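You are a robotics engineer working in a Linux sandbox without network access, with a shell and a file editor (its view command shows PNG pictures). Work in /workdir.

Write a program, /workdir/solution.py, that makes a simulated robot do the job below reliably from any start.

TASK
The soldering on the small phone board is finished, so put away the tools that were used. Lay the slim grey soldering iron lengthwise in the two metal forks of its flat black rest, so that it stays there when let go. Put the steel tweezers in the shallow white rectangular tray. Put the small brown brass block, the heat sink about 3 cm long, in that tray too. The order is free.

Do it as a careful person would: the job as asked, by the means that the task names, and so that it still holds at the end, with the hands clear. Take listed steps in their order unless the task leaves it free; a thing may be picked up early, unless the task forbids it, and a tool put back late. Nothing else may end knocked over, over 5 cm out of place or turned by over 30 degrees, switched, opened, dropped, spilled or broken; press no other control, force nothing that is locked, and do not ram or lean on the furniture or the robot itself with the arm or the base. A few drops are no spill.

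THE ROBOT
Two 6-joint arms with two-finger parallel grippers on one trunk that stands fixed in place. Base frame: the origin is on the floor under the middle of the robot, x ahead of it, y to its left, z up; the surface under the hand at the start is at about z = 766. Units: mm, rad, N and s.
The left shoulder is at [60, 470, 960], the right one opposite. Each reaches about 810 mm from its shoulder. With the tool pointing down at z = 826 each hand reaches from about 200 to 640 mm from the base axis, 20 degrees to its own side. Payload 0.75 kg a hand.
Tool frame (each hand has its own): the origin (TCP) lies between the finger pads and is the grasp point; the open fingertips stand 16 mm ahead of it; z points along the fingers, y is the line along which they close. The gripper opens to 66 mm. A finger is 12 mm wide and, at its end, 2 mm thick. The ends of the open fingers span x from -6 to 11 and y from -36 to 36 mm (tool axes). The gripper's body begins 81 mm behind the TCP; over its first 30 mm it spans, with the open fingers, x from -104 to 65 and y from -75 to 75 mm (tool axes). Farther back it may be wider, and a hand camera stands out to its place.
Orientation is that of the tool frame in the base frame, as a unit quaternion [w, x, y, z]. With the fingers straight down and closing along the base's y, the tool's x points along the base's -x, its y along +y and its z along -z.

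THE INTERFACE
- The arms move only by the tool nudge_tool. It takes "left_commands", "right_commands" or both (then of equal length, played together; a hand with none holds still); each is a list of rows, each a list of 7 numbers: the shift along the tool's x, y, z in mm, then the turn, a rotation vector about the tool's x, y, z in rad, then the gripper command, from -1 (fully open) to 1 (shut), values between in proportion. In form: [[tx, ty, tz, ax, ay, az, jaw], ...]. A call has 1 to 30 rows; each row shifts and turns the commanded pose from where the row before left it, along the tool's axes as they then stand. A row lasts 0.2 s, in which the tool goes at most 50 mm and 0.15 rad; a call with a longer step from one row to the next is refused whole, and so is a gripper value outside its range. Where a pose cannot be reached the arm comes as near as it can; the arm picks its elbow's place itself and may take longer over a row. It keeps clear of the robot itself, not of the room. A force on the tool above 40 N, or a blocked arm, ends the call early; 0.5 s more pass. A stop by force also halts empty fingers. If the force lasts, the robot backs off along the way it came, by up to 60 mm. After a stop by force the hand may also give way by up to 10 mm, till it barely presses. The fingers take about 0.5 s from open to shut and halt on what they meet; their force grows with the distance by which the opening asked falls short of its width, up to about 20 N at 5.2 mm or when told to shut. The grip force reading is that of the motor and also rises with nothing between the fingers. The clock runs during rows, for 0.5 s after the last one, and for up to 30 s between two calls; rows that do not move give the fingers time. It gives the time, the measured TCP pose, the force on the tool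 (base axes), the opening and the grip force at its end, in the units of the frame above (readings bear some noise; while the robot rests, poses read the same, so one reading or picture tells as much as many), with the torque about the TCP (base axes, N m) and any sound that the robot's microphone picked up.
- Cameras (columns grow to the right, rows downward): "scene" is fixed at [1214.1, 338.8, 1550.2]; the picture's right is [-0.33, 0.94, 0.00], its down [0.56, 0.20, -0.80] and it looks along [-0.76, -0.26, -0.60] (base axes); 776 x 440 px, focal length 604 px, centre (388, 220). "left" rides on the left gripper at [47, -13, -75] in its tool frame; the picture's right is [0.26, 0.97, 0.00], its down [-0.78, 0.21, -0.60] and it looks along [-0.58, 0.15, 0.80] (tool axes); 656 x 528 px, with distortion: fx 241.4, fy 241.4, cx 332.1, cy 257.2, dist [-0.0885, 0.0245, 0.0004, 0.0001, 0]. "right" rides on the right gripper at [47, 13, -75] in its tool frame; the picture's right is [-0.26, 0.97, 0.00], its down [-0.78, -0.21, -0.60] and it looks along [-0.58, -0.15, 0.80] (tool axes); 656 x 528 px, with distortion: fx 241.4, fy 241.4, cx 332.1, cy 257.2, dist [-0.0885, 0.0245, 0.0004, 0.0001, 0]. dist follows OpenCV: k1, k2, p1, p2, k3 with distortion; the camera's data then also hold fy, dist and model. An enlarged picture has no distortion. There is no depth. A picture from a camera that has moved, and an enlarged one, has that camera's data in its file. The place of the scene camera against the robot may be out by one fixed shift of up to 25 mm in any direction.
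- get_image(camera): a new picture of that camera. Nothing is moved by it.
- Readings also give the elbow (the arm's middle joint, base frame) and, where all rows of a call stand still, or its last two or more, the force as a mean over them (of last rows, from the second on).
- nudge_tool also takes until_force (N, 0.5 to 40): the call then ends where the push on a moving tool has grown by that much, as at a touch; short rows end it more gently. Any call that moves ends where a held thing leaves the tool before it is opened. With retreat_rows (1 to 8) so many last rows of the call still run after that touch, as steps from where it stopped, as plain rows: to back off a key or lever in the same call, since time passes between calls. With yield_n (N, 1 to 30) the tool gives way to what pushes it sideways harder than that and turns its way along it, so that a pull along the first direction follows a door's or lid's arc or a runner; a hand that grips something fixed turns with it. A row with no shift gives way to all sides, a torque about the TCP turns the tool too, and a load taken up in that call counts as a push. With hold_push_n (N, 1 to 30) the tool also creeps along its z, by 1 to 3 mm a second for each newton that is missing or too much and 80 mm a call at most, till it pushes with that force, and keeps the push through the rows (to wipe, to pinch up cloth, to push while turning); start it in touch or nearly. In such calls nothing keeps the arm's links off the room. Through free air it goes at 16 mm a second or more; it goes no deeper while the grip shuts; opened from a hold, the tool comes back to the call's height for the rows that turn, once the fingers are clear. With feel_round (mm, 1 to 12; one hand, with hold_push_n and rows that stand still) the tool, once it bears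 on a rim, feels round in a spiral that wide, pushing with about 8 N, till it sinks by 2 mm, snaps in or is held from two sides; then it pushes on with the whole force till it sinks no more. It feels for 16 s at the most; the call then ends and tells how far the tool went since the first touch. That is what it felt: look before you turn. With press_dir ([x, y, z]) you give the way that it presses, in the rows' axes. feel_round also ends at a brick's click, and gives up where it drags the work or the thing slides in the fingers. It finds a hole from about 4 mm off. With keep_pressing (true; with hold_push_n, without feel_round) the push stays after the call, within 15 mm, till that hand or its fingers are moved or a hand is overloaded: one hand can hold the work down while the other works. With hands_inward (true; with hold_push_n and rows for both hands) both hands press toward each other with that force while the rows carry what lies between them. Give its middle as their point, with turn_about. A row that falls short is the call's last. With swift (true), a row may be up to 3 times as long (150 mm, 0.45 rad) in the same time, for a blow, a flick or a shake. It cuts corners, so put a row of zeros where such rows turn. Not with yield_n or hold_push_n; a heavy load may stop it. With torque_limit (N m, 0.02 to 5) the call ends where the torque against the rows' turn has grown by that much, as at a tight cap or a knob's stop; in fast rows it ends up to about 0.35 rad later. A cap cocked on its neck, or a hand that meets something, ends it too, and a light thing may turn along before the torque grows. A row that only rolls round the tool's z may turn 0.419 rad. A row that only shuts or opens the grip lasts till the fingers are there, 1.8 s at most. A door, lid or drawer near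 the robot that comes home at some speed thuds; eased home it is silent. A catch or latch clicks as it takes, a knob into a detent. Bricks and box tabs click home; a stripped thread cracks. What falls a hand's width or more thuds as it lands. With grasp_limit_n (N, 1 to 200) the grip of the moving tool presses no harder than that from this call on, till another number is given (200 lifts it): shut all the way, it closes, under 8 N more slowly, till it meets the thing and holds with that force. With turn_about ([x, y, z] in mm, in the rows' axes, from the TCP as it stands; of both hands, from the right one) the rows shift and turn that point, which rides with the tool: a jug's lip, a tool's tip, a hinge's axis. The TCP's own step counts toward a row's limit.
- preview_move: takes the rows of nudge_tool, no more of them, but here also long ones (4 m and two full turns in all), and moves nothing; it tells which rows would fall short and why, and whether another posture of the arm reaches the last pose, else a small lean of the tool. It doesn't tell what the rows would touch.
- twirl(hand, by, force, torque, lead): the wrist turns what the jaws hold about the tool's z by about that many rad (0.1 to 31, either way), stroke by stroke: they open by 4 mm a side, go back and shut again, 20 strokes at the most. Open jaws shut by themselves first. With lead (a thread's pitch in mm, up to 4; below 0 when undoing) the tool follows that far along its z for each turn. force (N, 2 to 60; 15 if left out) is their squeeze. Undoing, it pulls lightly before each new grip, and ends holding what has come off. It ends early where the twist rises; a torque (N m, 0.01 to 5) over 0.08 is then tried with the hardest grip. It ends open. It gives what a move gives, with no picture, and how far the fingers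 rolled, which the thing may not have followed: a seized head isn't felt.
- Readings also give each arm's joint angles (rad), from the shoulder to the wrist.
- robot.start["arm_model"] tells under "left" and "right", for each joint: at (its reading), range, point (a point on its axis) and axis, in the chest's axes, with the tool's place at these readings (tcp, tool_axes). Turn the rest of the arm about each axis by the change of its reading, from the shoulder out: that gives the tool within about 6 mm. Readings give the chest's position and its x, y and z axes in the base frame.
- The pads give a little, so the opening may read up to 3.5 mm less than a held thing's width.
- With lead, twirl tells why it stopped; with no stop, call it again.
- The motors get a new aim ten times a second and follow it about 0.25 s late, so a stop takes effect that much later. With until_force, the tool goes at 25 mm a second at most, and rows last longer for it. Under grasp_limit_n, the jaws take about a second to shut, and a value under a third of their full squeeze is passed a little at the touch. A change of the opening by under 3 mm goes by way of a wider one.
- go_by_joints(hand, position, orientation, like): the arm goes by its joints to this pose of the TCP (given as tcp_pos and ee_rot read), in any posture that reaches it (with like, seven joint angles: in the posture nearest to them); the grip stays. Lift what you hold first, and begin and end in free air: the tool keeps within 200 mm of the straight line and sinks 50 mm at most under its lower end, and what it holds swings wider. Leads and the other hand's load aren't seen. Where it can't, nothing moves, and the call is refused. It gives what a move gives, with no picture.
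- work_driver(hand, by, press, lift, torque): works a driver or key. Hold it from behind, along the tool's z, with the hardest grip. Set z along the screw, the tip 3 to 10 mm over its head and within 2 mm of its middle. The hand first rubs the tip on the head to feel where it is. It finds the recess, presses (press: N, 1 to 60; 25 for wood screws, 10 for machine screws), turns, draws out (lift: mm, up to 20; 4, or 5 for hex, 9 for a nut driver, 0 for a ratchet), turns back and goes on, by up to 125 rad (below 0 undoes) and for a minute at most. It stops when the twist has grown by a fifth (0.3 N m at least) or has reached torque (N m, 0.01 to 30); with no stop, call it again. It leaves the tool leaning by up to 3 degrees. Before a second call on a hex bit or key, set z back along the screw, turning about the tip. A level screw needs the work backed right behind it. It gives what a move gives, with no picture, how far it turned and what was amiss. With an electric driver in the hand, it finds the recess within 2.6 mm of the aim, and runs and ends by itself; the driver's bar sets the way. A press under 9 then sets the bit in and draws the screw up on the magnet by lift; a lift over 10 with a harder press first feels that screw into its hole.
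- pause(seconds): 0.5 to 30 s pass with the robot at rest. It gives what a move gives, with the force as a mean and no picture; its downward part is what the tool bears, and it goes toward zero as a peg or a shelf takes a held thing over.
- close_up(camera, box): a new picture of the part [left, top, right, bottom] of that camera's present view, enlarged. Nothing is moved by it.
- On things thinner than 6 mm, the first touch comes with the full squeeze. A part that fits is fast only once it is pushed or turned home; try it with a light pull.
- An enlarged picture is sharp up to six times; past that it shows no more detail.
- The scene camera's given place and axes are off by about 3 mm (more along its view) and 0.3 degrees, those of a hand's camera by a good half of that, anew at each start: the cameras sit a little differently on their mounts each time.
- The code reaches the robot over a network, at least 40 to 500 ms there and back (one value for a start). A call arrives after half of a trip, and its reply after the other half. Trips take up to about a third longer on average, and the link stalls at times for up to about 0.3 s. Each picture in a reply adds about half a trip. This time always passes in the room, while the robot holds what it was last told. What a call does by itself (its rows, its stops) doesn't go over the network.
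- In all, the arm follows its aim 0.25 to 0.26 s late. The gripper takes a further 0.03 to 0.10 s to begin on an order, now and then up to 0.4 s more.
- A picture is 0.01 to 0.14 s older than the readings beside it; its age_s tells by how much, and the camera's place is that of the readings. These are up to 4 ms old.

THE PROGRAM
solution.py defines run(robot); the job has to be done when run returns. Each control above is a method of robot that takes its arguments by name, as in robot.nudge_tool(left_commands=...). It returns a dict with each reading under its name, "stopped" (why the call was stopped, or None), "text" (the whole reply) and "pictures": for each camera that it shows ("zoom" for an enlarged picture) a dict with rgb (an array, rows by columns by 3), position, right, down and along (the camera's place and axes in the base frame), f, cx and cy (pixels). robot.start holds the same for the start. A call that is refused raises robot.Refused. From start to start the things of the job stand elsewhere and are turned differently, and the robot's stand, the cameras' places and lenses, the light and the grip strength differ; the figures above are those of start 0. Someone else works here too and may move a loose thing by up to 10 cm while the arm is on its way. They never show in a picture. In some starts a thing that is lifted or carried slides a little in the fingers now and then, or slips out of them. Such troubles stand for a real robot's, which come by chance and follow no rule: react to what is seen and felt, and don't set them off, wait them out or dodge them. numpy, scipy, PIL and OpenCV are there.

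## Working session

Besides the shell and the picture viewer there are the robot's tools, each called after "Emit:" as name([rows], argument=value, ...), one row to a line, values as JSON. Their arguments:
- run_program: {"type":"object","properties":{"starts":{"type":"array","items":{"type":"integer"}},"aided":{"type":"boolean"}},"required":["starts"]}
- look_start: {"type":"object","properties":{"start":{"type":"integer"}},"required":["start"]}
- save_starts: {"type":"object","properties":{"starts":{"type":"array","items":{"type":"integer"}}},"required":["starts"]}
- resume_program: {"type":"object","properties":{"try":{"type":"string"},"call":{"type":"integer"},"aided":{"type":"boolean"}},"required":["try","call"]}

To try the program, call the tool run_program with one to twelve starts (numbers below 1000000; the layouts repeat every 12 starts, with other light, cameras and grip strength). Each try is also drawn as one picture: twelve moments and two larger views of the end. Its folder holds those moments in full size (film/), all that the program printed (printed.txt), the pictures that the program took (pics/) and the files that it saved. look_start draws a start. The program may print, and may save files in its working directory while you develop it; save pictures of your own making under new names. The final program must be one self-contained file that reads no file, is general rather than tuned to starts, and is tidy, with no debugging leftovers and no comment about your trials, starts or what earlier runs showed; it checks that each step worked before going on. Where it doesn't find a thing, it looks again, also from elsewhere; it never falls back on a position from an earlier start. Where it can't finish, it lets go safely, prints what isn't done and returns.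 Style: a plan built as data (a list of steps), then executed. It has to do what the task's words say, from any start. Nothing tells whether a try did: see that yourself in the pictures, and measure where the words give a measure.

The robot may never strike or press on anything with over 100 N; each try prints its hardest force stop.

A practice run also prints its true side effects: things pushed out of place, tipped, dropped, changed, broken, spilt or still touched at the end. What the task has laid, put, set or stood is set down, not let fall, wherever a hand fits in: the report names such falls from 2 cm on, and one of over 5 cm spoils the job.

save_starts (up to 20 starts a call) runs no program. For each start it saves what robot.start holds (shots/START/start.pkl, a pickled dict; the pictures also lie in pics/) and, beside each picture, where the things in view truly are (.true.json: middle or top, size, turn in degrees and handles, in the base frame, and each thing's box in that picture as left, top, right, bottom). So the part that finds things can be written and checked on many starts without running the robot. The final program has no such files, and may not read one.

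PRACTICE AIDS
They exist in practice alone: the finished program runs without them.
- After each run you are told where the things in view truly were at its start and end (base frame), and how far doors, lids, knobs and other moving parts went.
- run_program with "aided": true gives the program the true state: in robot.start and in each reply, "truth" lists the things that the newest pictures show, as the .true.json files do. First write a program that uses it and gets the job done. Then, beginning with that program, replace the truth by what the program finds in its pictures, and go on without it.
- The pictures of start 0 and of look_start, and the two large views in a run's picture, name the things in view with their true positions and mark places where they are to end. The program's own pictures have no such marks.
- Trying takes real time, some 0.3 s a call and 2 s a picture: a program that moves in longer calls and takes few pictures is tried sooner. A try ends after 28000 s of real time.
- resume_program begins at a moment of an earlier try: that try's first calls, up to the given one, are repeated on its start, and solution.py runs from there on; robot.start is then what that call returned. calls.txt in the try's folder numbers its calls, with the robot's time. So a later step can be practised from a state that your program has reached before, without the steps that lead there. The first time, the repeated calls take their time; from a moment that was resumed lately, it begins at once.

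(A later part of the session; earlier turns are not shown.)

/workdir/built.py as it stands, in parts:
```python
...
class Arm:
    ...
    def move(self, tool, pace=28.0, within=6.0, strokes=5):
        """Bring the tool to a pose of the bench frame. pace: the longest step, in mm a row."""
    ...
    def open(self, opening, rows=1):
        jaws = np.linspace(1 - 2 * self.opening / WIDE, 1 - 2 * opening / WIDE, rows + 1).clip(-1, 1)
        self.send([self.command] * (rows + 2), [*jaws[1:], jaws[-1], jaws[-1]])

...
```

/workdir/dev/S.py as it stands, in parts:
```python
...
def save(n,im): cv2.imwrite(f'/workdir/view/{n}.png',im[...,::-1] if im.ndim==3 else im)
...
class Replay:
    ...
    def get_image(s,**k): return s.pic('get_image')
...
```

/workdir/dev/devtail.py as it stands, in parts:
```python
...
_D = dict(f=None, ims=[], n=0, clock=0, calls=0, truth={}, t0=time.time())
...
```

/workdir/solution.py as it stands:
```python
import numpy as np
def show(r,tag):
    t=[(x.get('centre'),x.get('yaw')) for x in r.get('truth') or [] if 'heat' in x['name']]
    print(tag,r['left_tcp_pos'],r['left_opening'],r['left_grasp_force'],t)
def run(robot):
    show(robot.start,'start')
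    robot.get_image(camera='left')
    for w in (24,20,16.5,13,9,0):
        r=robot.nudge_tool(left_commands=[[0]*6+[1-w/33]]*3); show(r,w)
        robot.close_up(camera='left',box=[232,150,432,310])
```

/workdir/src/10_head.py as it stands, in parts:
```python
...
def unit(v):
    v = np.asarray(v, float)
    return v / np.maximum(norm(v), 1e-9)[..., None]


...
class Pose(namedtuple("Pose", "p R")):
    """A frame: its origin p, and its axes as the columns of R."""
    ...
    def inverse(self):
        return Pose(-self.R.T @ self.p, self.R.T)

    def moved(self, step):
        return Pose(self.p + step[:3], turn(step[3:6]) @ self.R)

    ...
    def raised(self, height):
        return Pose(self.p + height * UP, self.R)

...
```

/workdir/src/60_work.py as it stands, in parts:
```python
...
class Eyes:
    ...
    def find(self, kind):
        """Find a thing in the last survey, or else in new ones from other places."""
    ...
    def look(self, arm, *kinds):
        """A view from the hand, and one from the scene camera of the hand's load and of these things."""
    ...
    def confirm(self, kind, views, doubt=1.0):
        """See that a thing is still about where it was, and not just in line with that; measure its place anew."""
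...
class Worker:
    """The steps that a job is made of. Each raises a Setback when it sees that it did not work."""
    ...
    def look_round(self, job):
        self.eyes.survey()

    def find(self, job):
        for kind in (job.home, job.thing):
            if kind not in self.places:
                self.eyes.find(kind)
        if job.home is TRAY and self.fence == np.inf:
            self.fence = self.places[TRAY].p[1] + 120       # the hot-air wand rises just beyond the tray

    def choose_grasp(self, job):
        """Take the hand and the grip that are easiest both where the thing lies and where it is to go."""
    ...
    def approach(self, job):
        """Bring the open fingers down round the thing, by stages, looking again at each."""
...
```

```bash
cd /workdir; cat src/60_work.py
```

```text
# ---------------------------------------------------------------- looking

class Eyes:
    """Takes the pictures and keeps track of where the things are."""

    STATIONS = {"left": ((380, 140, 950, 0), (500, 130, 940, 15)), "right": ((360, -70, 950, 0), (440, -70, 940, 15))}

    def __init__(self, robot, arms):
        self.robot, self.arms = robot, arms
        self.scene = View(robot.start["pictures"]["scene"])
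        self.bench, self.views, self.tops = None, [], []
        self.places, self.former = {}, {}               # the things' poses, and where held or missing ones last lay

    def close_up(self, camera, whole, box):
        return CloseUp(self.robot.close_up(camera=camera, box=[float(v) for v in box])["pictures"]["zoom"], whole)

    def scene_part(self, corner, zoom):
        size = np.array(self.scene.rgb.shape[1::-1])
        corner = np.clip(corner, 0, size - size / zoom)
        view = self.close_up("scene", self.scene, [*corner, *(corner + size / zoom)])
        for arm in self.arms:
            for part in arm.parts():
                view.hide(part)
        return view

    def scene_tiles(self):
        size = np.array(self.scene.rgb.shape[1::-1])
        corners = self.scene.project(lattice((280, 720), (-230, 340), (MAT,))).clip(0, size)
        spans = zip(corners.min(0), corners.max(0), size / 3)
        return [self.scene_part(corner, 3) for corner in
                lattice(*(np.linspace(a, b - tile, int((b - a - 5) / (tile - 4)) + 1) for a, b, tile in spans))]

    def scene_around(self, points):
        size, at = np.array(self.scene.rgb.shape[1::-1]), self.scene.project(points)
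        zoom = np.clip((size / (np.ptp(at, axis=0) + 24)).min(), 1, 5)
        return self.scene_part((at.min(0) + at.max(0) - size / zoom) / 2, zoom)

    def hand_views(self, arm, enlarged=False):
        """What a hand's camera shows, posed by the arm's readings, with the fingers left out."""
        tool = arm.tool
        views = [View(self.robot.get_image(camera=arm.name)["pictures"][arm.name])]
        views[0].pose = tool @ arm.mount
        if enlarged:
            height, width = views[0].rgb.shape[:2]
            views.append(self.close_up(arm.name, views[0], [width / 4, 0, width * 3 / 4, height / 2]))
        return views

    @staticmethod
    def mask(arm, views):
        for view, part in product(views, finger_parts(arm.opening, True)):
            view.hide((view.pose @ arm.mount.inverse())(part))

    def locate(self, arm, view):
        """Locate a hand's view on the map, and let the arm learn from it."""
        covariance = self.bench.locate(view, 7)
        if covariance is None:
            covariance = self.bench.locate(view, 25)
        LOG("  locate", arm.name, arm.read.p, None if covariance is None else ((view.pose @ arm.mount.inverse() - arm.tool) * [1, 1, 1, 57, 57, 57], np.sqrt(np.diag(covariance))[:3]), quiet=1)  #DEV
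        if covariance is not None:
            arm.fixes.append(Fix(arm.read, view.pose, covariance))
        view.pose = arm.tool @ arm.mount

    def survey(self, shift=(0, 0, 0)):
        """Picture the whole bench: with the scene camera while the arms are out of its way, then from both hands."""
        for arm in self.arms:
            arm.park()
        tiles, shots = self.scene_tiles(), []
        for arm in self.arms:
            for *place, lean in self.STATIONS[arm.name]:
                arm.move(Pose(np.add(place, shift), pointing(0, lean * DEG)))
                shots.append((arm, arm.read, self.hand_views(arm, enlarged=True)))
            arm.park()
        if self.bench is None:
            self.calibrate(shots)
        for arm, _, views in shots:
            self.mask(arm, views)
        self.views = tiles + [view for *_, views in shots for view in views]
        if self.bench is None:
            self.draw_map(tiles, [views[0] for *_, views in shots])
        for arm, read, (view, _) in shots:
            covariance = self.bench.locate(view, 7)
            LOG("  survey", arm.name, read.p, None if covariance is None else ((view.pose @ arm.mount.inverse() - read) * [1, 1, 1, 57, 57, 57], np.sqrt(np.diag(covariance))[:3]), quiet=1)  #DEV
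            if covariance is not None:
                arm.fixes.append(Fix(read, view.pose, covariance))
                arm.offset = arm.error(read)
        self.tops = [TopView(tiles)] + [TopView(views) for *_, views in shots]
        for kind in list(self.places):
            with suppress(Setback):
                self.confirm(kind, self.views, doubt=2.0)
        SAVE("survey", (self.views, len(tiles)))  #DEV

    def calibrate(self, shots):
        for arm, _, (view, _) in shots:
            view.pose = arm.mount
        for arm in self.arms:
            arm.calibrate([view for owner, _, views in shots if owner is arm for view in views])
        for arm, read, (view, _) in shots:
            view.pose = read @ arm.mount

    def draw_map(self, tiles, views):
        """Make the bench map. Its scale comes roughly from the hands' heights, then from things of known size."""
        def rescale(factor):
            scaled = bench.rescale(factor)
            for view in views:
                view.pose = scaled(view.pose)

        bench, heights = Bench(tiles), {view: view.pose.p[2] - MAT for view in views}
        located = [view for view in views if bench.locate(view, 35) is not None]
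        if len(located) < 2:
            raise Setback("the hands' pictures do not match the scene camera's")
        bench.settle(located)
        located += [view for view in views if view not in located and bench.locate(view, 50) is not None]
        LOG("scale", len(located), np.array([heights[view] / (view.pose.p[2] - MAT) for view in located]) * 100)  #DEV
        rescale(np.mean([heights[view] / (view.pose.p[2] - MAT) for view in located]))
        tops, sizes = [TopView([view]) for view in located], []
        for kind in (TRAY, REST):
            if pose := detect(kind, tops, self.views):
                sizes.append(best(fit(kind.shape, pose, self.views, (9, 9, 6, 0.1, 0.1, 0.1), reach, stretch=0.015)
                                  for reach in (1.0, 2.5)).scale)
        LOG("scale", sizes)  #DEV
        rescale(1 / np.mean(sizes or 1))
        self.bench = bench

    def screens(self, kind):
        return [(other, pose) for other, pose in self.places.items() if other.boxes and other is not kind]

    def find(self, kind):
        """Find a thing in the last survey, or else in new ones from other places."""
        for shift, slack in ((None, 0.05), ((25, 25, -25), 0.09), ((-35, -70, 0), 0.14)):
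            if shift:
                self.survey(shift)
            pose = detect(kind, self.tops, self.views, self.screens(kind), self.former.get(kind), slack)
            if pose:
                self.places[kind] = pose
                SHOW("find " + kind.name, [v for v in self.views if v.sees(pose.p[None])[0]][::2], kind.shape, pose)  #DEV
                return
        raise Setback(f"no {kind.name} to be seen anywhere")

    def clutter(self, kind):
        """Points near a thing where the survey shows neither it nor bare ground; none if the ground is motley."""
        pose, side = self.places[kind], np.arange(-40.0, 41)
        grid = (pose.p * (1, 1, 0) + lattice(side, side, (MAT + 1,))).reshape(len(side), -1, 3)
        bare = np.zeros(grid.shape[:2])
        for view in self.views:
            rgb, seen = view.sample(view.rgb, grid)
            if seen.mean() > 0.5:
                tones = tone(rgb / view.white)
                bare += seen * (Paint(np.median(tones[seen], 0), (1.2, 0.45, 0.25)).likeness(tones) - 0.35)
        apart = (abs(pose.inverse()(grid)) > abs(kind.points).max(0) + 3).any(-1)
        return grid[(bare < 0) & apart & ((bare < 0).mean() < 0.35)]

    def look(self, arm, *kinds):
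        """A view from the hand, and one from the scene camera of the hand's load and of these things."""
        views = self.hand_views(arm)
        self.mask(arm, views)
        self.locate(arm, views[0])
        points = [self.places[kind](kind.points) for kind in kinds]
        if arm.load:
            points.append((arm.tool @ arm.grip)(arm.load.points))
        return views + [self.scene_around(np.vstack(points))]

    def forget(self, kind):
        if kind in self.places:
            self.former[kind] = self.places.pop(kind)

    def confirm(self, kind, views, doubt=1.0):
        """See that a thing is still about where it was, and not just in line with that; measure its place anew."""
        def fitted(pose, reach):
            return fit(kind.shape, pose, views, freedom, reach, screens=self.screens(kind))

        place = self.places[kind]
        freedom = np.array([2, 2, 1, 1e-3 if kind.rolls else 0.01, 0.01, 2 / kind.radius]) * doubt
        found = best(fitted(place, reach * doubt) for reach in (1.2, 2.5))
        shifts = [length * axis for length in (-24, -18, -12, -6, 6, 12, 18, 24) for axis in (EX, EY)]
        found = best([found] + [fitted(found.pose @ level(*shift), 2.5) for shift in shifts], 5 + found.evidence / 12)
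        LOG("confirm", kind.name, round(found.support, 2), (found.pose - self.places[kind]) * [1, 1, 1, 57, 57, 57], found.pose.p)  #DEV
        SHOW("confirm %s %.2f" % (kind.name, found.support), views, kind.shape, found.pose)  #DEV
        if found.support < kind.sure - 0.14 or norm(found.pose.p - place.p) > 6 * doubt:
            self.forget(kind)
            raise Setback(f"no {kind.name} in the place last seen")
        self.places[kind] = found.pose
        return found.pose

    def gauge(self, kind, views, expected):
        """Measure how high each end of a thing lies, from two cameras. Poses that pass the test expected win ties."""
        freedom = (3, 3, 2, 1e-3 if kind.rolls else 0.02, 2.4 / kind.radius, 3 / kind.radius)

        def likeliest(guesses):
            fits = [fit(kind.shape, guess, views, freedom, 1.2, screens=self.screens(kind)) for guess in guesses]
            return max(fits, key=lambda found: found.evidence + 6 * expected(found.pose)).pose

        pose = likeliest(self.places[kind] @ level(x, 0, 0) for x in (0, -3, 3, -6, 6))
        self.places[kind] = likeliest(drawn(kind, pose, self.scene.pose.p, lengths)
                                      for lengths in lattice(*[(0, -3.5, 3.5, -7, 7)] * 2))

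    def inspect(self, arm, views):
        """See that the hand still has its load, and measure how it sits in the fingers, where it may have slid."""
        tool, kind = arm.tool, arm.load
        freedom = np.array([5, 0.7, 4, 0.01, 0.15, 3 / kind.radius])
        slides = [(x, 0, 0) for x in (0, -4, 4, -8, 8, -13, 13)] + [(0, 4, 0), (0, 0, -0.15), (0, 0, 0.15)]
        guesses = [(arm.grip, 0.25)] + [(arm.grip.moved(np.array([x, 0, z, 0, pitch, 0])), 1) for x, z, pitch in slides]
        fits = [fit(kind.gripped, tool @ grip, views, freedom * share, 2.5, tool.R, self.screens(kind))
                for grip, share in guesses]
        found = max(fits, key=lambda found: found.evidence + 4 * (found is fits[0])
                    - 0.3 * norm(found.pose.p - tool(arm.grip.p)))
        LOG("inspect", kind.name, round(found.support, 2), [round(f.evidence) for f in fits], (tool.inverse() @ found.pose - arm.grip) * [1, 1, 1, 57, 57, 57], found.pose.p, "opening", arm.opening)  #DEV
        SHOW("inspect %s %.2f" % (kind.name, found.support), views, kind.gripped, found.pose)  #DEV
        if found.support < 0.3:
            raise Setback("it is not to be seen in the fingers")
        arm.grip = tool.inverse() @ found.pose


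# ---------------------------------------------------------------- the steps of a job

# A job: the thing, its home, the berths that it may take there, the test that it lies well,
# and how high above the mat it is carried.
Job = namedtuple("Job", "thing home berths lies_well height")


class Worker:
    """The steps that a job is made of. Each raises a Setback when it sees that it did not work."""

    def __init__(self, robot):
        self.robot, self.arms = robot, [Arm(robot, "left"), Arm(robot, "right")]
        self.eyes = Eyes(robot, self.arms)
        self.places = self.eyes.places
        self.grasp = self.berth = None
        self.tried, self.fence = Counter(), np.inf

    def holds(self, job):
        return any(arm.load is job.thing for arm in self.arms)

    def knows(self, job):
        return job.thing in self.places and job.home in self.places

    def done(self, job):
        return self.knows(job) and job.lies_well(job.thing, self.places[job.home].inverse() @ self.places[job.thing])

    def berths(self, job, pose, outline):
        home = self.places[job.home].inverse()
        others = [(home @ place)(kind.points) for kind, place in self.places.items()
                  if kind.holds and kind is not job.thing]
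        return job.berths(home @ pose, outline, np.vstack(others + [np.zeros((0, 3))]))

    def best_berth(self, job, berths, grasp):
        """The berth that suits this grasp best, with its cost."""
        home, fingers = self.places[job.home], grasp.tool(finger_points(grasp.hold.width + RELEASE_BY))
        least, chosen = np.inf, None
        for cost, berth in berths:
            cost += posture(grasp.arm, home @ berth @ grasp.tool, self.fence)
            if cost < least:
                cost += crowding(distance((home @ berth)(fingers) + 4 * UP, job.home, home))
            if cost < least:
                least, chosen = cost, berth
        return least, chosen

    def look_round(self, job):
        self.eyes.survey()

    def find(self, job):
        for kind in (job.home, job.thing):
            if kind not in self.places:
                self.eyes.find(kind)
        if job.home is TRAY and self.fence == np.inf:
            self.fence = self.places[TRAY].p[1] + 120       # the hot-air wand rises just beyond the tray

    def choose_grasp(self, job):
        """Take the hand and the grip that are easiest both where the thing lies and where it is to go."""
        pose, options = self.places[job.thing], []
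        others = [(kind, place) for kind, place in self.places.items()
                  if kind is not job.thing and distance(pose(job.thing.points), kind, place) < 50]
        clutter = footprints(self.eyes.clutter(job.thing))
        for cost, hold, tool in ways_to_grip(job.thing, pose):
            sweep, fingers = (tool(part(hold.width + OPEN_BY)) + 2 * UP for part in (finger_sweep, finger_points))
            cost += crowding(min((distance(sweep, *other) for other in others), default=99))
            cost += 0.4 * crowding(clutter.query(fingers[fingers[:, 2] < MAT + 14, :2])[0].min(initial=99))
            options += [(cost + posture(arm, tool, self.fence) + self.tried[job.thing, arm, hold.point, hold.width],
                         Grasp(arm, hold, pose.inverse() @ tool)) for arm in self.arms]
        berths = sorted(self.berths(job, pose, job.thing.landing), key=lambda berth: berth[0])[:48]
        least, self.grasp = np.inf, None
        for cost, grasp in sorted(options, key=lambda option: option[0]):
            if berths and cost + berths[0][0] < least:
                cost += self.best_berth(job, berths, grasp)[0]
                if cost < least:
                    least, self.grasp = cost, grasp
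        if self.grasp is None:
            raise Setback(f"no hand can bring it to the {job.home.name}")
        arm, hold, _ = self.grasp
        self.tried[job.thing, arm, hold.point, hold.width] += 1
        LOG("grasp", self.grasp.arm.name, self.grasp.hold, least, POSE(self.grasp.arm, pose @ self.grasp.tool))  #DEV

    def approach(self, job):
        """Bring the open fingers down round the thing, by stages, looking again at each."""
        arm, hold, tool = self.grasp
        for other in set(self.arms) - {arm}:
            other.park()
        arm.travel((self.places[job.thing] @ tool).raised(70))
        arm.open(hold.width + OPEN_BY)
        for height, pace, within in ((40, 15, 3.0), (17, 8, 1.2), (4, 5, 1.0)):
            arm.move((self.places[job.thing] @ tool).raised(height), pace, within, strokes=4)
            self.eyes.confirm(job.thing, self.eyes.look(arm, job.thing))
        goal = self.places[job.thing] @ tool
        arm.move(goal, 3, 0.8, strokes=8)
        if norm(arm.tool.p - goal.p) > 5:
            raise Setback("the fingers do not go down round it")

    def take(self, job):
        """Shut the fingers, lift the thing a little and see how it is held."""
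        arm, hold, _ = self.grasp
        LOG("at grasp", arm.tool - self.places[job.thing] @ self.grasp.tool)  #DEV
        grip, arm.release = arm.tool.inverse() @ self.places[job.thing], hold.width + RELEASE_BY
        arm.open(0, rows=8)
        LOG("closed", arm.opening)  #DEV
        if not EMPTY < arm.opening < hold.width + 5:
            arm.open(arm.release, rows=4)
            raise Setback("the fingers missed it")
        point, across = grip(hold.point), grip.R @ hold.across
        squared = grip.swung(point, np.cross(across, EY) * np.sign(across[1]))
        arm.load, arm.grip = job.thing, Pose(squared.p - point * EY, squared.R)
        self.eyes.forget(job.thing)
        arm.move(arm.tool.raised(14), 4, 4.0)
        self.eyes.inspect(arm, self.eyes.look(arm))

    def hover(self, job, goal):
        """Lift the thing to its carrying height, and bring it over the goal."""
        arm = self.grasp.arm
        for pose in (arm.tool @ arm.grip, goal):
            arm.move(pose.raised(max(0, MAT + job.height - pose.p[2])) @ arm.grip.inverse(), 16, 4.0)

    def carry(self, job):
        """Choose the berth for the thing as it is held, and bring it over that."""
        arm, hold, _ = self.grasp
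        fingers = arm.grip.inverse()(finger_points(hold.width + RELEASE_BY))
        berths = self.berths(job, arm.tool @ arm.grip, np.vstack([job.thing.landing, fingers]))
        cost, self.berth = self.best_berth(job, berths, Grasp(arm, hold, arm.grip.inverse()))
        if cost == np.inf:
            raise Setback("there is no room for it, held as it is")
        LOG("berth", cost, self.berth.p, bearing(self.berth.R[:, 0]) / DEG, POSE(arm, self.places[job.home] @ self.berth @ arm.grip.inverse()))  #DEV
        self.hover(job, self.places[job.home] @ self.berth)

    def set_down(self, job):
        """Lower the thing into its berth by stages, looking before each at its home and at how it is held."""
        arm = self.grasp.arm
        for height, pace, strokes in ((20 if job.thing.rolls else 14, 6, 4), (4, 4, 3), (0, 3, 3)):
            views = self.eyes.look(arm, job.home)
            self.eyes.inspect(arm, views)
            goal = self.eyes.confirm(job.home, views) @ self.berth
            arm.move(goal.raised(height) @ arm.grip.inverse(), pace, 1.1, strokes)
        LOG("at berth", arm.tool @ arm.grip - goal)  #DEV
        if norm((arm.tool @ arm.grip).p - goal.p) > 5:
            raise Setback(f"it does not go down into the {job.home.name}")

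    def let_go(self, job):
        arm = self.grasp.arm
        place = arm.tool @ arm.grip
        arm.open(arm.release, rows=8)
        LOG("opened", arm.opening, arm.release)  #DEV
        if arm.opening < arm.release - 3:
            arm.open(0, rows=4)
            raise Setback("the fingers have no room to open")
        self.places[job.thing], arm.load = place, None
        arm.move(arm.tool.raised(40), 7, 5.0)

    def put_back(self, job):
        """Set the thing down where it was taken from."""
        arm, place = self.grasp.arm, self.eyes.former[job.thing]
        with suppress(Setback):
            self.hover(job, place)
        with suppress(Setback):
            for height, pace in ((5, 6), (0, 3)):
                if arm.load:
                    arm.move(place.raised(height) @ arm.grip.inverse(), pace, 1.5, strokes=3)
        if arm.load:
            self.let_go(job)

    def check(self, job):
        """See that the thing has stayed in its home."""
        self.judge(job, self.eyes.look(self.grasp.arm, job.home, job.thing))

    def review(self, job):
        """See, with the hands clear, that the thing is still in its home."""
        for arm in self.arms:
            arm.park()
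        self.judge(job, [self.eyes.scene_around(self.places[job.home](job.home.points * 1.2))])

    def judge(self, job, views):
        home = self.eyes.confirm(job.home, views)
        self.eyes.confirm(job.thing, views, doubt=2.0)
        if len(views) > 1:
            self.eyes.gauge(job.thing, views, lambda pose: job.lies_well(job.thing, home.inverse() @ pose))
        LOG("check", self.done(job), self.places[job.home].inverse() @ self.places[job.thing])  #DEV
        if not self.done(job):
            raise Setback(f"it does not lie well in the {job.home.name}")


# ---------------------------------------------------------------- the plan

JOBS = [Job(IRON, REST, berths_in_forks, lies_in_forks, 70),
        Job(TWEEZERS, TRAY, berths_in_tray, lies_in_tray, 30),
        Job(BLOCK, TRAY, berths_in_tray, lies_in_tray, 38)]
PUT_AWAY = [Worker.choose_grasp, Worker.approach, Worker.take,
            Worker.carry, Worker.set_down, Worker.let_go, Worker.check]
PATIENCE = 5                                            # setbacks after which a job is given up


def steps(jobs, actions):
    return [(action, job) for job in jobs for action in actions]


def make_plan(worker, jobs, setback):
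    """The steps to take next, as a list of (action, job); none when the work is over."""
    if setback or not all(map(worker.knows, jobs)):
        held = filter(worker.holds, JOBS)
        return steps(held, [Worker.put_back]) + steps(jobs[:1], [Worker.look_round]) + steps(jobs, [Worker.find])
    pending = [job for job in jobs if not worker.done(job)]
    return pending and steps(pending, PUT_AWAY) + steps(jobs, [Worker.review])


def execute(worker, plan, setbacks):
    """Take the plan's steps. Gives the setback that ended it early, if any."""
    for action, job in plan:
        try:
            LOG("STEP", action.__name__, job.thing.name)  #DEV
            action(worker, job)
        except (Setback, worker.robot.Refused) as setback:
            print(f"Setback with the {job.thing.name}, at {action.__name__}: {setback}")
            LOG("SETBACK", str(setback))  #DEV
            setbacks[job] += 1
            return setback
    return None


def run(robot):
    worker, setbacks, setback = Worker(robot), Counter(), None
    for _ in range(2 * PATIENCE * len(JOBS)):
        plan = make_plan(worker, [job for job in JOBS if setbacks[job] < PATIENCE], setback)
        if not plan:
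            break
        setback = execute(worker, plan, setbacks)
    execute(worker, steps(filter(worker.holds, JOBS), [Worker.put_back]), setbacks)
    for arm in worker.arms:
        with suppress(Setback):
            if arm.load:
                arm.open(arm.release, rows=8)
            arm.park()
    for job in JOBS:
        print("Done:" if worker.done(job) else "NOT done:", f"the {job.thing.name} into the {job.home.name}")
```

```bash
cd /workdir; cat runs/020_start107/printed.txt; python3 -c "
from PIL import Image
import glob
fs=sorted(glob.glob('runs/020_start107/pics/*zoom.png'))
ims=[Image.open(f) for f in fs]
w,h=ims[0].size
im0=Image.open('runs/020_start107/pics/152_left.png').crop((232,150,432,310)).resize((w,h))
ims=[im0]+ims[:5]
W=Image.new('RGB',(w*3,h*2))
for i,im in enumerate(ims): W.paste(im,((i%3)*w,(i//3)*h))
W.resize((1500,int(1500*2*h/3/w))).save('/tmp/a.png')
"
```

```text
start [595.6, 172.0, 788.8] 30.3 0.0 [([600.0, 178.0, 774.0], 147.0)]
24 [595.8, 172.0, 788.9] 24.3 0.0 [([600.0, 178.0, 774.0], 147.0)]
20 [596.1, 171.9, 789.0] 20.4 0.0 [([600.0, 178.0, 774.0], 147.0)]
16.5 [596.3, 171.5, 789.0] 16.8 1.4 [([605.0, 177.0, 774.0], 148.0)]
13 [596.1, 172.2, 789.2] 12.6 0.0 [([627.0, 170.0, 774.0], 146.0)]
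9 [596.1, 172.1, 789.4] 9.3 0.1 [([627.0, 170.0, 774.0], 146.0)]
0 [596.4, 171.7, 789.6] 0.0 19.5 [([627.0, 170.0, 774.0], 146.0)]
```

View /tmp/a.png

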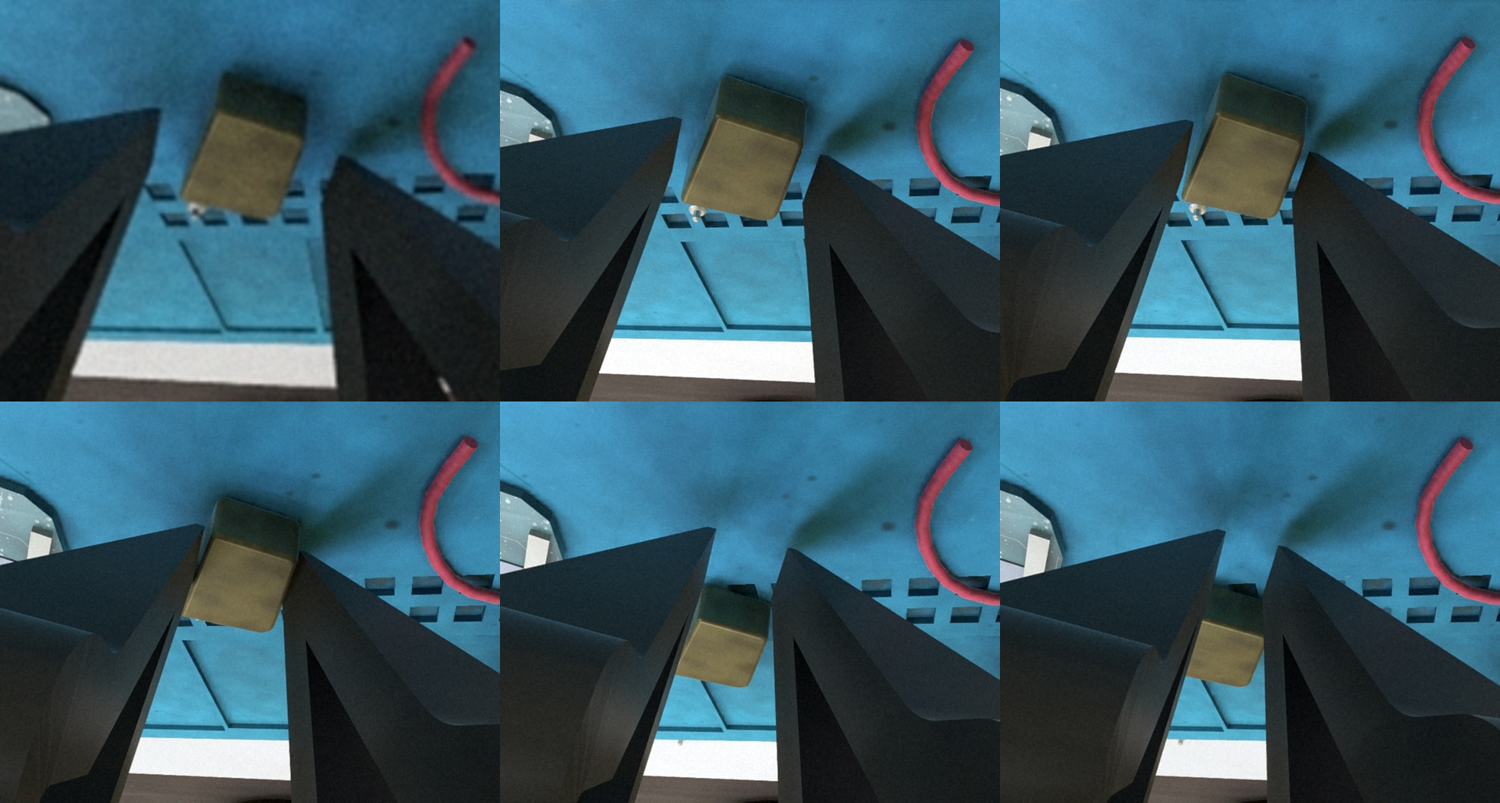

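```bash
cd /workdir; cat dev/t54.py; python3 dev/t54.py 10; cat dev/devtail.py; cat dev/build.py
```

```text
import glob,re,sys,numpy as np
np.set_printoptions(precision=1,suppress=True,linewidth=200)
for f in sorted(glob.glob('runs/0*/log.txt')):
    if int(f[5:8])<int(sys.argv[1]): continue
    step=None;T=None;g=None;yaw=0
    L=open(f).read().splitlines()
    for i,l in enumerate(L):
        if 'STEP' in l: step=l.split('STEP ')[1].strip()
        m=re.search(r'TRUTH brass heat sink \((.*)\)',l)
        if m: T=np.array(m[1].split(),float)
        m=re.search(r'detect heat sink .*@(.*?),',l)
        if m: yaw=float(m[1])
        m=re.search(r'grasp (\w+) \(.*\] ([\d.]+) 2.* ([\d.]+) \[.*yaw (\S+) z \[(.*?)\] span (\d+)',l)
        if m and 'heat' in step: z=np.array(m[5].split(),float); g=f"w {m[2]} cost {m[3]:6} rel yaw {(float(m[4])-yaw+180)%360-180:5.0f} lean {np.degrees(np.arccos(-z[2].clip(-1,1))):3.0f} span {m[6]}"
        if 'at grasp' in l and 'heat' in step: T0=T; e=np.array(re.search(r'\[(.*?)\]',l)[1].split(),float)[:3]
        if ' closed' in l and 'heat' in step:
            ins=[x for x in L[i:i+14] if 'inspect' in x]
            print(f[5:-8].ljust(13),g,'err',e,'moved',T-T0,l.split()[-1], np.array(re.search(r'\) \[(.*?)\]',ins[0])[1].split(),float) if ins and re.search(r'\) \[(.*?)\]',ins[0]) else '')
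012_start42   w 24.5 cost 29.907 rel yaw   104 lean  35 span 590 err [ 1.4  0.6 -0.3] moved [ 0.  2.  1. 14.] 23.7 [ -0.5   0.3  -0.5   1.    8.4 -15.3]
012_start43   w 17.5 cost 7.893  rel yaw  -180 lean  14 span 555 err [-1.2  0.4 -0.2] moved [-1.  0.  0.  1.] 16.4 [-0.  -0.  -0.2 -0.   0.  -1.3]
012_start49   w 17.5 cost 13.012 rel yaw     0 lean  30 span 556 err [-1.   0.7 -0.6] moved [-1. -1.  0.  0.] 16.5 [-1.3  0.  -0.3  0.1 -3.6  0.8]
012_start52   w 17.5 cost 17.947 rel yaw   180 lean  30 span 584 err [ 1.2 -0.5 -1.1] moved [0. 0. 0. 1.] 16.6 [-0.3  0.1 -0.1 -0.   0.4 -0.7]
012_start59   w 17.5 cost 6.707  rel yaw  -180 lean  14 span 523 err [-0.9  0.2 -1. ] moved [0. 1. 0. 1.] 15.9 [-0.1  0.  -0.4  0.   0.4 -0.9]
012_start68   w 17.5 cost 9.472  rel yaw    -0 lean  24 span 530 err [-1.3  0.1 -0.9] moved [-1.  0.  0.  0.] 16.2 [-0.6  0.4 -0.6  0.1 -1.4 -1. ]
012_start73   w 17.5 cost 16.219 rel yaw     0 lean  24 span 568 err [ 1.1 -0.1 -0. ] moved [1. 1. 0. 0.] 15.8 [-0.2  0.1 -0.8  0.  -0.2  0.1]
013_start38   w 24.5 cost 15.465 rel yaw   -90 lean  30 span 563 err [1.6 1.9 2.2] moved [ 1.  0.  0. -1.] 23.8 [-2.1 -0.3 -2.1  0.  -2.   0.2]
013_start43   w 17.5 cost 8.04   rel yaw   179 lean  14 span 556 err [1.1 0.1 0.5] moved [0. 0. 0. 0.] 16.4 [ 0.6  0.  -1.1 -0.   0.4  1.2]
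013_start76   w 17.5 cost 10.227 rel yaw  -180 lean  24 span 555 err [ 0.1  0.  -0.5] moved [0. 0. 0. 0.] 16.4 [ 0.1  0.6 -0.8  0.   2.7 -2. ]
013_start77   w 17.5 cost 4.818  rel yaw    -0 lean  11 span 535 err [-0.4  0.9 -1.4] moved [ 0.  1.  0. -1.] 16.2 [ 0.4 -0.  -0.2  0.   0.5  0.8]
013_start78   w 24.5 cost 12.781 rel yaw    90 lean  24 span 570 err [-1.3  0.9 -1.8] moved [ 0. -1.  1.  1.] 23.7 [-0.1  0.5 -0.1  0.1 -3.5  0.1]
013_start79   w 17.5 cost 7.807  rel yaw     0 lean  14 span 558 err [ 0.  -0.  -0.1] moved [ 1.  0.  1. -1.] 15.8 [-0.1  0.1 -0.2  0.   0.3  0.1]
013_start80   w 17.5 cost 6.566  rel yaw     0 lean  14 span 527 err [ 0.1  1.  -1.3] moved [ 1.  1.  0. -1.] 16.2 [ 0.1  0.1 -0.1  0.   0.1 -0.5]
013_start81   w 24.5 cost 14.253 rel yaw    90 lean  24 span 578 err [-0.3 -0.4  0.1] moved [0. 1. 2. 1.] 23.9 [-3.  -0.1  5.4 -0.  -2.3 -1.7]
014_start82   w 24.5 cost 10.149 rel yaw    90 lean  24 span 557 err [-0.   0.1  0.3] moved [5. 0. 2. 3.] 23.2 [-3.4  0.2 -0.2  0.3 13.4 -4.1]
014_start83   w 17.5 cost 8.123  rel yaw  -180 lean  24 span 532 err [-0.7 -0.1 -1.5] moved [-1.  1.  0.  2.] 16.3 [ 1.1  0.  -0.4  0.   0.1 -0. ]
014_start84   w 17.5 cost 15.18  rel yaw     0 lean  30 span 567 err [-0.1 -0.4  0.5] moved [ 0. -1.  1.  0.] 16. [-0.   0.1 -0.1  0.  -0.3 -0.6]
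014_start84   w 24.5 cost 4.322  rel yaw    90 lean   0 span 536 err [ 0.3 -0.8  2.8] moved [0. 0. 0. 0.] 23. [-0.8  0.3 -0.5  0.1  4.6  0.1]
014_start85   w 17.5 cost 15.21  rel yaw     0 lean  30 span 556 err [ 0.1 -0.4  2.1] moved [ 1.  0.  0. -1.] 15.8 [-0.2 -0.  -0.6  0.  -0.4 -0.2]
014_start85   w 24.5 cost 9.556  rel yaw    90 lean   0 span 575 err [ 0.6 -0.2  2.5] moved [1. 0. 0. 0.] 23.9 [-0.2  0.  -2.2  0.   1.8 -1.2]
016_start86   w 24.5 cost 12.684 rel yaw   -91 lean  30 span 563 err [ 1.1  0.2 -0.4] moved [1. 1. 0. 0.] 23.5 [-0.5  0.1 -0.8 -0.1 -4.4 -1.4]
016_start86   w 17.5 cost 9.644  rel yaw  -180 lean  11 span 579 err [-1.1  1.2  0.5] moved [-1.  1.  0. -2.] 16.2 [-0.2  0.4 -1.8  0.3 -5.   3.4]
016_start87   w 24.5 cost 26.787 rel yaw  -104 lean  35 span 586 err [-0.8  0.6 -1.7] moved [ 2. -1.  0. -9.] 23.8 [-0.  -0.1  2.1  0.5 -0.2  5.4]
016_start88   w 17.5 cost 9.699  rel yaw  -180 lean  24 span 556 err [-0.  -0.1 -1. ] moved [0. 1. 0. 3.] 16.4 [ 0.2 -0.1 -0.4 -0.   0.2 -0.9]
016_start89   w 17.5 cost 4.882  rel yaw    -0 lean  11 span 535 err [-0.7  0.7 -1. ] moved [0. 1. 0. 0.] 16.1 [-0.3 -0.  -0.3 -0.  -0.1  0.2]
016_start89   w 24.5 cost 7.795  rel yaw    90 lean   0 span 542 err [-0.4  0.4 -0.3] moved [0. 0. 0. 1.] 23.7 [ 0.2  0.   0.  -0.   1.1 -1.5]
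016_start90   w 24.5 cost 29.161 rel yaw    97 lean  35 span 594 err [-0.3 -0.4 -0. ] moved [-2.  1.  1.  9.] 23.7 [-1.4 -0.   3.5 -0.1 -2.1 -6.8]
016_start90   w 24.5 cost 26.667 rel yaw   105 lean  35 span 592 err [ 0.4  0.7 -1. ] moved [1. 1. 0. 3.] 23.4 [-1.6  0.2  1.6 -0.2 -1.4 -2.7]
017_start90   w 24.5 cost 30.007 rel yaw    96 lean  35 span 594 err [-0.5 -0.5 -0.3] moved [-2.  1.  0.  8.] 23.7 [-1.  -0.   4.1 -0.  -2.4 -5.7]
017_start90   w 24.5 cost 27.914 rel yaw    98 lean  35 span 591 err [ 0.6 -0.8  3.9] moved [ 9. -6.  3.  6.] 22.5 [-7.6  0.8  4.5 -0.   0.9 -3.4]
017_start91   w 17.5 cost 7.877  rel yaw   179 lean  14 span 555 err [ 0.1 -0.1 -0.4] moved [0. 0. 0. 0.] 16.1 [ 0.1  0.  -0.5 -0.   0.3  0.1]
017_start91   w 24.5 cost 5.273  rel yaw    90 lean  11 span 520 err [ 0.   0.7 -2.4] moved [0. 2. 0. 4.] 23.6 [ 0.7  0.4 -0.9 -0.1 -5.5 -1.8]
017_start92   w 17.5 cost 6.792  rel yaw    -0 lean  20 span 545 err [-0.3  0.2 -1.4] moved [ 0.  1.  0. -1.] 16.2 [-0.4 -0.  -0.5  0.   0.   1.4]
017_start92   w 24.5 cost 10.074 rel yaw   -83 lean  11 span 563 err [ 1.  -0.3  0.6] moved [ 1. -1.  0.  1.] 24.6 [-1.6 -0.1  5.3  0.   0.  -1.2]
017_start93   w 24.5 cost 13.603 rel yaw    91 lean  30 span 565 err [ 0.3  0.8 -0.7] moved [1. 2. 0. 2.] 23.7 [-0.2  0.1 -0.  -0.  -0.1 -1.7]
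017_start93   w 24.5 cost 13.247 rel yaw    93 lean  24 span 568 err [-0.3 -1.1 -1.6] moved [1. 0. 0. 1.] 23.7 [ 0.   0.   0.2  0.   0.4 -0.7]
018_start93   w 24.5 cost 13.855 rel yaw    90 lean  30 span 564 err [ 0.3 -0.3  0.5] moved [7. 0. 1. 4.] 22.9 [-7.   0.4  2.  -0.1 10.1 -2. ]
018_start93   w 24.5 cost 14.145 rel yaw    90 lean  24 span 572 err [ 0.2  0.6 -1.2] moved [0. 1. 0. 1.] 23.8 [-0.2  0.  -0.3  0.   0.3 -0.9]
018_start94   w 24.5 cost 10.567 rel yaw    90 lean  24 span 560 err [-0.3 -0.2  0.2] moved [0. 1. 0. 0.] 23.7 [ 0.6  0.  -0.8 -0.   0.9 -0.1]
018_start94   w 24.5 cost 8.18   rel yaw    90 lean  20 span 549 err [-0.1 -0.  -0.6] moved [0. 1. 0. 1.] 23.7 [-0.6  0.   0.2  0.   0.4 -1.3]
018_start95   w 17.5 cost 6.791  rel yaw  -180 lean  14 span 529 err [-0.3  0.2 -1.3] moved [1. 1. 0. 4.] 16.2 [-0.2  0.3 -0.7 -0.4  0.5 -5.5]
018_start96   w 17.5 cost 14.352 rel yaw     0 lean  30 span 567 err [-0.5  0.4 -0.4] moved [ 0.  0.  0. -1.] 16.4 [-0.2 -0.  -0.5  0.   0.7  1. ]
018_start97   w 17.5 cost 14.841 rel yaw    -0 lean  24 span 570 err [-0.4 -0.3 -0.8] moved [-1.  0.  0.  0.] 16.1 [-0.6  0.   0.1  0.   0.1  0. ]
018_start97   w 17.5 cost 4.743  rel yaw     0 lean  11 span 529 err [ 1.   0.4 -0.4] moved [1. 1. 0. 1.] 15.9 [-1.2  0.  -0.4 -0.  -0.1  0.8]
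018_start98   w 24.5 cost 14.933 rel yaw   -90 lean  30 span 562 err [-0.8 -0.1 -0.9] moved [ 0. -1.  0.  1.] 23.7 [-0.2 -0.  -0.5  0.  -0.3 -0. ]
018_start98   w 17.5 cost 3.571  rel yaw   180 lean   0 span 526 err [ 0.1 -0.8  0.5] moved [0. 0. 0. 1.] 16.3 [ 0.2  0.  -0.2  0.  -0.7 -0.1]
019_start100  w 17.5 cost 10.267 rel yaw  -180 lean  24 span 555 err [ 0.3  0.  -0.4] moved [0. 0. 0. 0.] 16.5 [ 0.1 -0.  -0.5  0.  -0.8  0.1]
019_start101  w 17.5 cost 4.558  rel yaw     0 lean  11 span 537 err [ 0.6 -0.5 -0.4] moved [0. 0. 0. 0.] 15.9 [-0.6  0.  -0.4  0.  -0.1  0.3]
019_start102  w 24.5 cost 19.542 rel yaw    90 lean  30 span 581 err [ 0.7 -0.5  0.6] moved [ 5. -6.  1.  2.] 22.8 [-7.   0.8  2.3 -0.   9.9 -4.2]
019_start104  w 17.5 cost 8.526  rel yaw    -0 lean  20 span 549 err [ 0.2  0.1 -0.8] moved [ 0.  1.  0. -2.] 16.1 [-0.2 -0.  -0.6 -0.   0.3  1.4]
019_start107  w 17.5 cost 8.173  rel yaw   180 lean  24 span 530 err [-0.6 -0.1  0.6] moved [23. -8.  0. -1.] 0. 
019_start107  w 17.5 cost 11.653 rel yaw   180 lean  24 span 555 err [ 0.8 -0.   0.1] moved [10. -3.  0.  1.] 14.7 [-10.2   0.1   3.8   0.    0.3  -1.5]
019_start99   w 17.5 cost 32.813 rel yaw  -166 lean  40 span 587 err [ 0.9 -0.3  0.1] moved [ 15. -31.   0.  -3.] 0. 


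# ======== development only
import pickle, time, traceback
FAULT = ()
np.set_printoptions(suppress=True, precision=2, linewidth=200)
_D = dict(f=None, ims=[], n=0, clock=0, calls=0, truth={}, t0=time.time())
def LOG(*a, quiet=0):
    if a[0] == 'STEP': _D['step'] = a[1:]
    if _D['f'] is None: _D['f'] = open('log.txt', 'w')
    def c(x):
        if isinstance(x, Pose): return f"{x.p}@{bearing(x.R[:,0])/DEG:.1f},{x.R[2,:2]/DEG}"
        if isinstance(x, (list, tuple)): return '(' + ' '.join(map(c, x)) + ')'
        if isinstance(x, (float, np.floating)): return f"{x:.3f}".rstrip('0')
        return str(x)
    print(f"{_D['calls']} {_D['clock']:.0f}s", *map(c, a), file=_D['f'], flush=True)
def POSE(arm, t):
    r = arm.reading(t)
    return f"{t.p} yaw {bearing(t.R[:,1])/DEG-90:.0f} z {t.R[:,2]} span {norm(arm.wrist(r)-arm.shoulder):.0f} q {arm.joints(r)[0]}"
def _pack(v):
    return dict(rgb=cv2.imencode('.png', v.rgb)[1], clear=cv2.imencode('.png', v.clear)[1], pose=tuple(v.pose), focal=v.focal, centre=v.centre, dist=v.dist, white=v.white)
def SAVE(name, x):
    _D['n'] += 1
    pickle.dump(([_pack(v) for v in x[0]],) + tuple(x[1:]), open(f"{name}{_D['calls']:03d}.pkl", 'wb'))
def SHOW(text, views, shape, pose):
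    row = []
    if not text.startswith('find'): SAVE(text.replace(' ', '_')[:14] + '_', (views, text, tuple(pose)))
    for view in views[:2]:
        u = view.project(pose(shape(pose.inverse()(view.pose.p))[0]))
        lo = np.maximum(u.min(0) - 40, 0); hi = np.minimum(u.max(0) + 40, view.rgb.shape[1::-1])
        if (hi - lo).min() < 20: lo, hi = np.zeros(2), np.array(view.rgb.shape[1::-1], float)
        k = ((400, 260) / (hi - lo)).min(); lo = (lo + hi) / 2 - np.array((200, 130)) / k
        im = cv2.warpAffine((255 * (view.rgb / 255.) ** .75).astype(np.uint8), np.array([[k, 0, -k * lo[0]], [0, k, -k * lo[1]]]), (400, 260))
        for a in ((u - lo) * k)[::2]: cv2.circle(im, tuple((a.clip(-1e4, 1e4) * 4).round().astype(int).tolist()), 3, (255, 0, 0), -1, cv2.LINE_AA, 2)
        row.append(im)
    while len(row) < 2: row.append(np.zeros((260, 400, 3), np.uint8))
    im = np.hstack(row); cv2.putText(im, f"{_D['calls']} {text}", (4, 14), 0, .5, (255, 255, 0), 1)
    cv2.imwrite(f"show{len(_D['ims']):03d}_{_D['calls']}.jpg", im[..., ::-1]); _D['ims'].append(0)
def _slim(r):
    r = dict(r); r['pictures'] = {c: {**p, 'rgb': cv2.imencode('.png', np.ascontiguousarray(p['rgb'], np.uint8))[1]} for c, p in (r.get('pictures') or {}).items()}
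    return r
class _Spy:
    def __init__(s, r): s.r = r; s.start = r.start; s.Refused = r.Refused
    def __getattr__(s, n):
        def f(**k):
            st = _D.get('step', ('', ''))
            if FAULT and n == 'nudge_tool' and st[0] == 'carry' and st[1] in FAULT and st not in _D and len(list(k.values())[0]) > 14:
                _D[st] = 1; (h, rows), = k.items()
                rng = np.random.default_rng(int(abs(s.start['left_tcp_pos'][0]) * 10) + len(st[1]))
                cut = int(rng.uniform(0.15, 1) * len(rows)); o = s.r.nudge_tool(**{h: rows[:cut]})[h[:-8] + 'opening']
                s.r.nudge_tool(**{h: [[0] * 6 + [1 - (o + (13 if o < 6 else 5)) / 33]] * 4 + [[0] * 6 + [1]] * 2})
                LOG('FAULT', st, cut, len(rows)); r = dict(f(**{h: [[0] * 6 + [1]]})); a = h[:-8]; s.r.go_by_joints(hand=a[:-1], position=r[a + 'tcp_pos'], orientation=r[a + 'ee_rot'], like=r[a + 'joint angles']); r['stopped'] = 'injected'
                return r
            r = getattr(s.r, n)(**k); _D['calls'] += 1; _D['clock'] = r.get('clock', _D['clock'])
            if _D['calls'] < 32: _D.setdefault('rec', [('start', {}, _slim(s.start))]).append((n, k, _slim(r)))
            for h in ('left', 'right'):
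                if h + '_commands' in k and norm(np.array(r[h + '_ft_force'])) > 32: LOG('    force', r[h + '_ft_force'])
            for t in r.get('truth') or []:
                if t['name'] in ('soldering iron', 'iron rest', 'steel tweezers', 'parts tray', 'brass heat sink'):
                    key = t['name'], 'top' in t; v = [*t.get('centre', t.get('top')), t.get('yaw')]
                    if _D['truth'].get(key) != v: LOG('    TRUTH', t['name'], v); _D['truth'][key] = v
            return r
        return f
_carry = Worker.carry
def carry(self, job):
    if FAULT and ('carry', job.thing.name) in _D and job not in _D and job.thing is not BLOCK:
        _D[job] = 1; self.places[job.home] = self.places[job.home].moved(np.array([-12, -30, 0, 0, 0, 0.])); LOG('FAULT belief')
    _carry(self, job)
PUT_AWAY[3] = carry
_run = run
def run(robot):
    try:
        _run(_Spy(robot))
    except Exception: LOG(traceback.format_exc()); raise
    finally: pickle.dump(_D['rec'], open('rec.pkl', 'wb')); LOG('END real', time.time() - _D['t0'], 'cpu', time.process_time())
import glob,sys
s=''.join(open(f).read() for f in sorted(glob.glob('/workdir/src/*.py')))
if sys.argv[1:]==['final']: s=''.join(l for l in s.splitlines(True) if not l.rstrip().endswith('#DEV'))
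else: s+=open('/workdir/dev/devtail.py').read()
compile(s,'solution.py','exec');open('/workdir/solution.py','w').write(s);print(len(s.splitlines()),'lines')
```

```bash
cd /workdir; cat > dev/exp_grip.py <<'EOF'

def _run(robot):
    worker = Worker(robot); job = JOBS[2]
    worker.look_round(job); worker.find(job); worker.choose_grasp(job)
    arm, hold, tool = worker.grasp
    worker.approach(job)
    def truth():
        return np.array(_D['truth'][('brass heat sink', False)], float)
    for dx, dz in TRIALS:
        def goal():
            g = worker.places[BLOCK] @ tool
            return Pose(g.p + dz * UP + dx * unit(g.R[:, 2] * (1, 1, 0)), g.R)
        arm.move(goal().raised(4), 5, 1.0, strokes=3)
        worker.eyes.confirm(BLOCK, worker.eyes.look(arm, BLOCK), doubt=1.5)
        t0 = truth()
        arm.move(goal(), 3, 0.4, strokes=6)
        rel = worker.places[BLOCK].inverse() @ arm.tool
        err = (arm.tool - goal())[:3]
        arm.open(0, rows=8); o = arm.opening
        arm.open(hold.width + OPEN_BY, rows=4)
        robot.get_image(camera=arm.name)
        d = truth() - t0
        print('dx', dx, 'dz', dz, 'err', err, 'tips', rel(TIP_CORNERS).ravel(), 'closed', o, 'moved', d)
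        worker.places[BLOCK] = worker.places[BLOCK].moved(np.r_[d[:2], 0, 0, 0, d[3] * DEG])
EOF
python3 dev/build.py; cat dev/exp_grip.py >> solution.py; echo "TRIALS=[(0,-2),(0,-1.3),(0,-0.6),(5,-0.6),(5,0.6),(-4,-0.6),(-4,0.6),(0,0),(0,0.6)]" >> solution.py
```

```text
1553 lines
```

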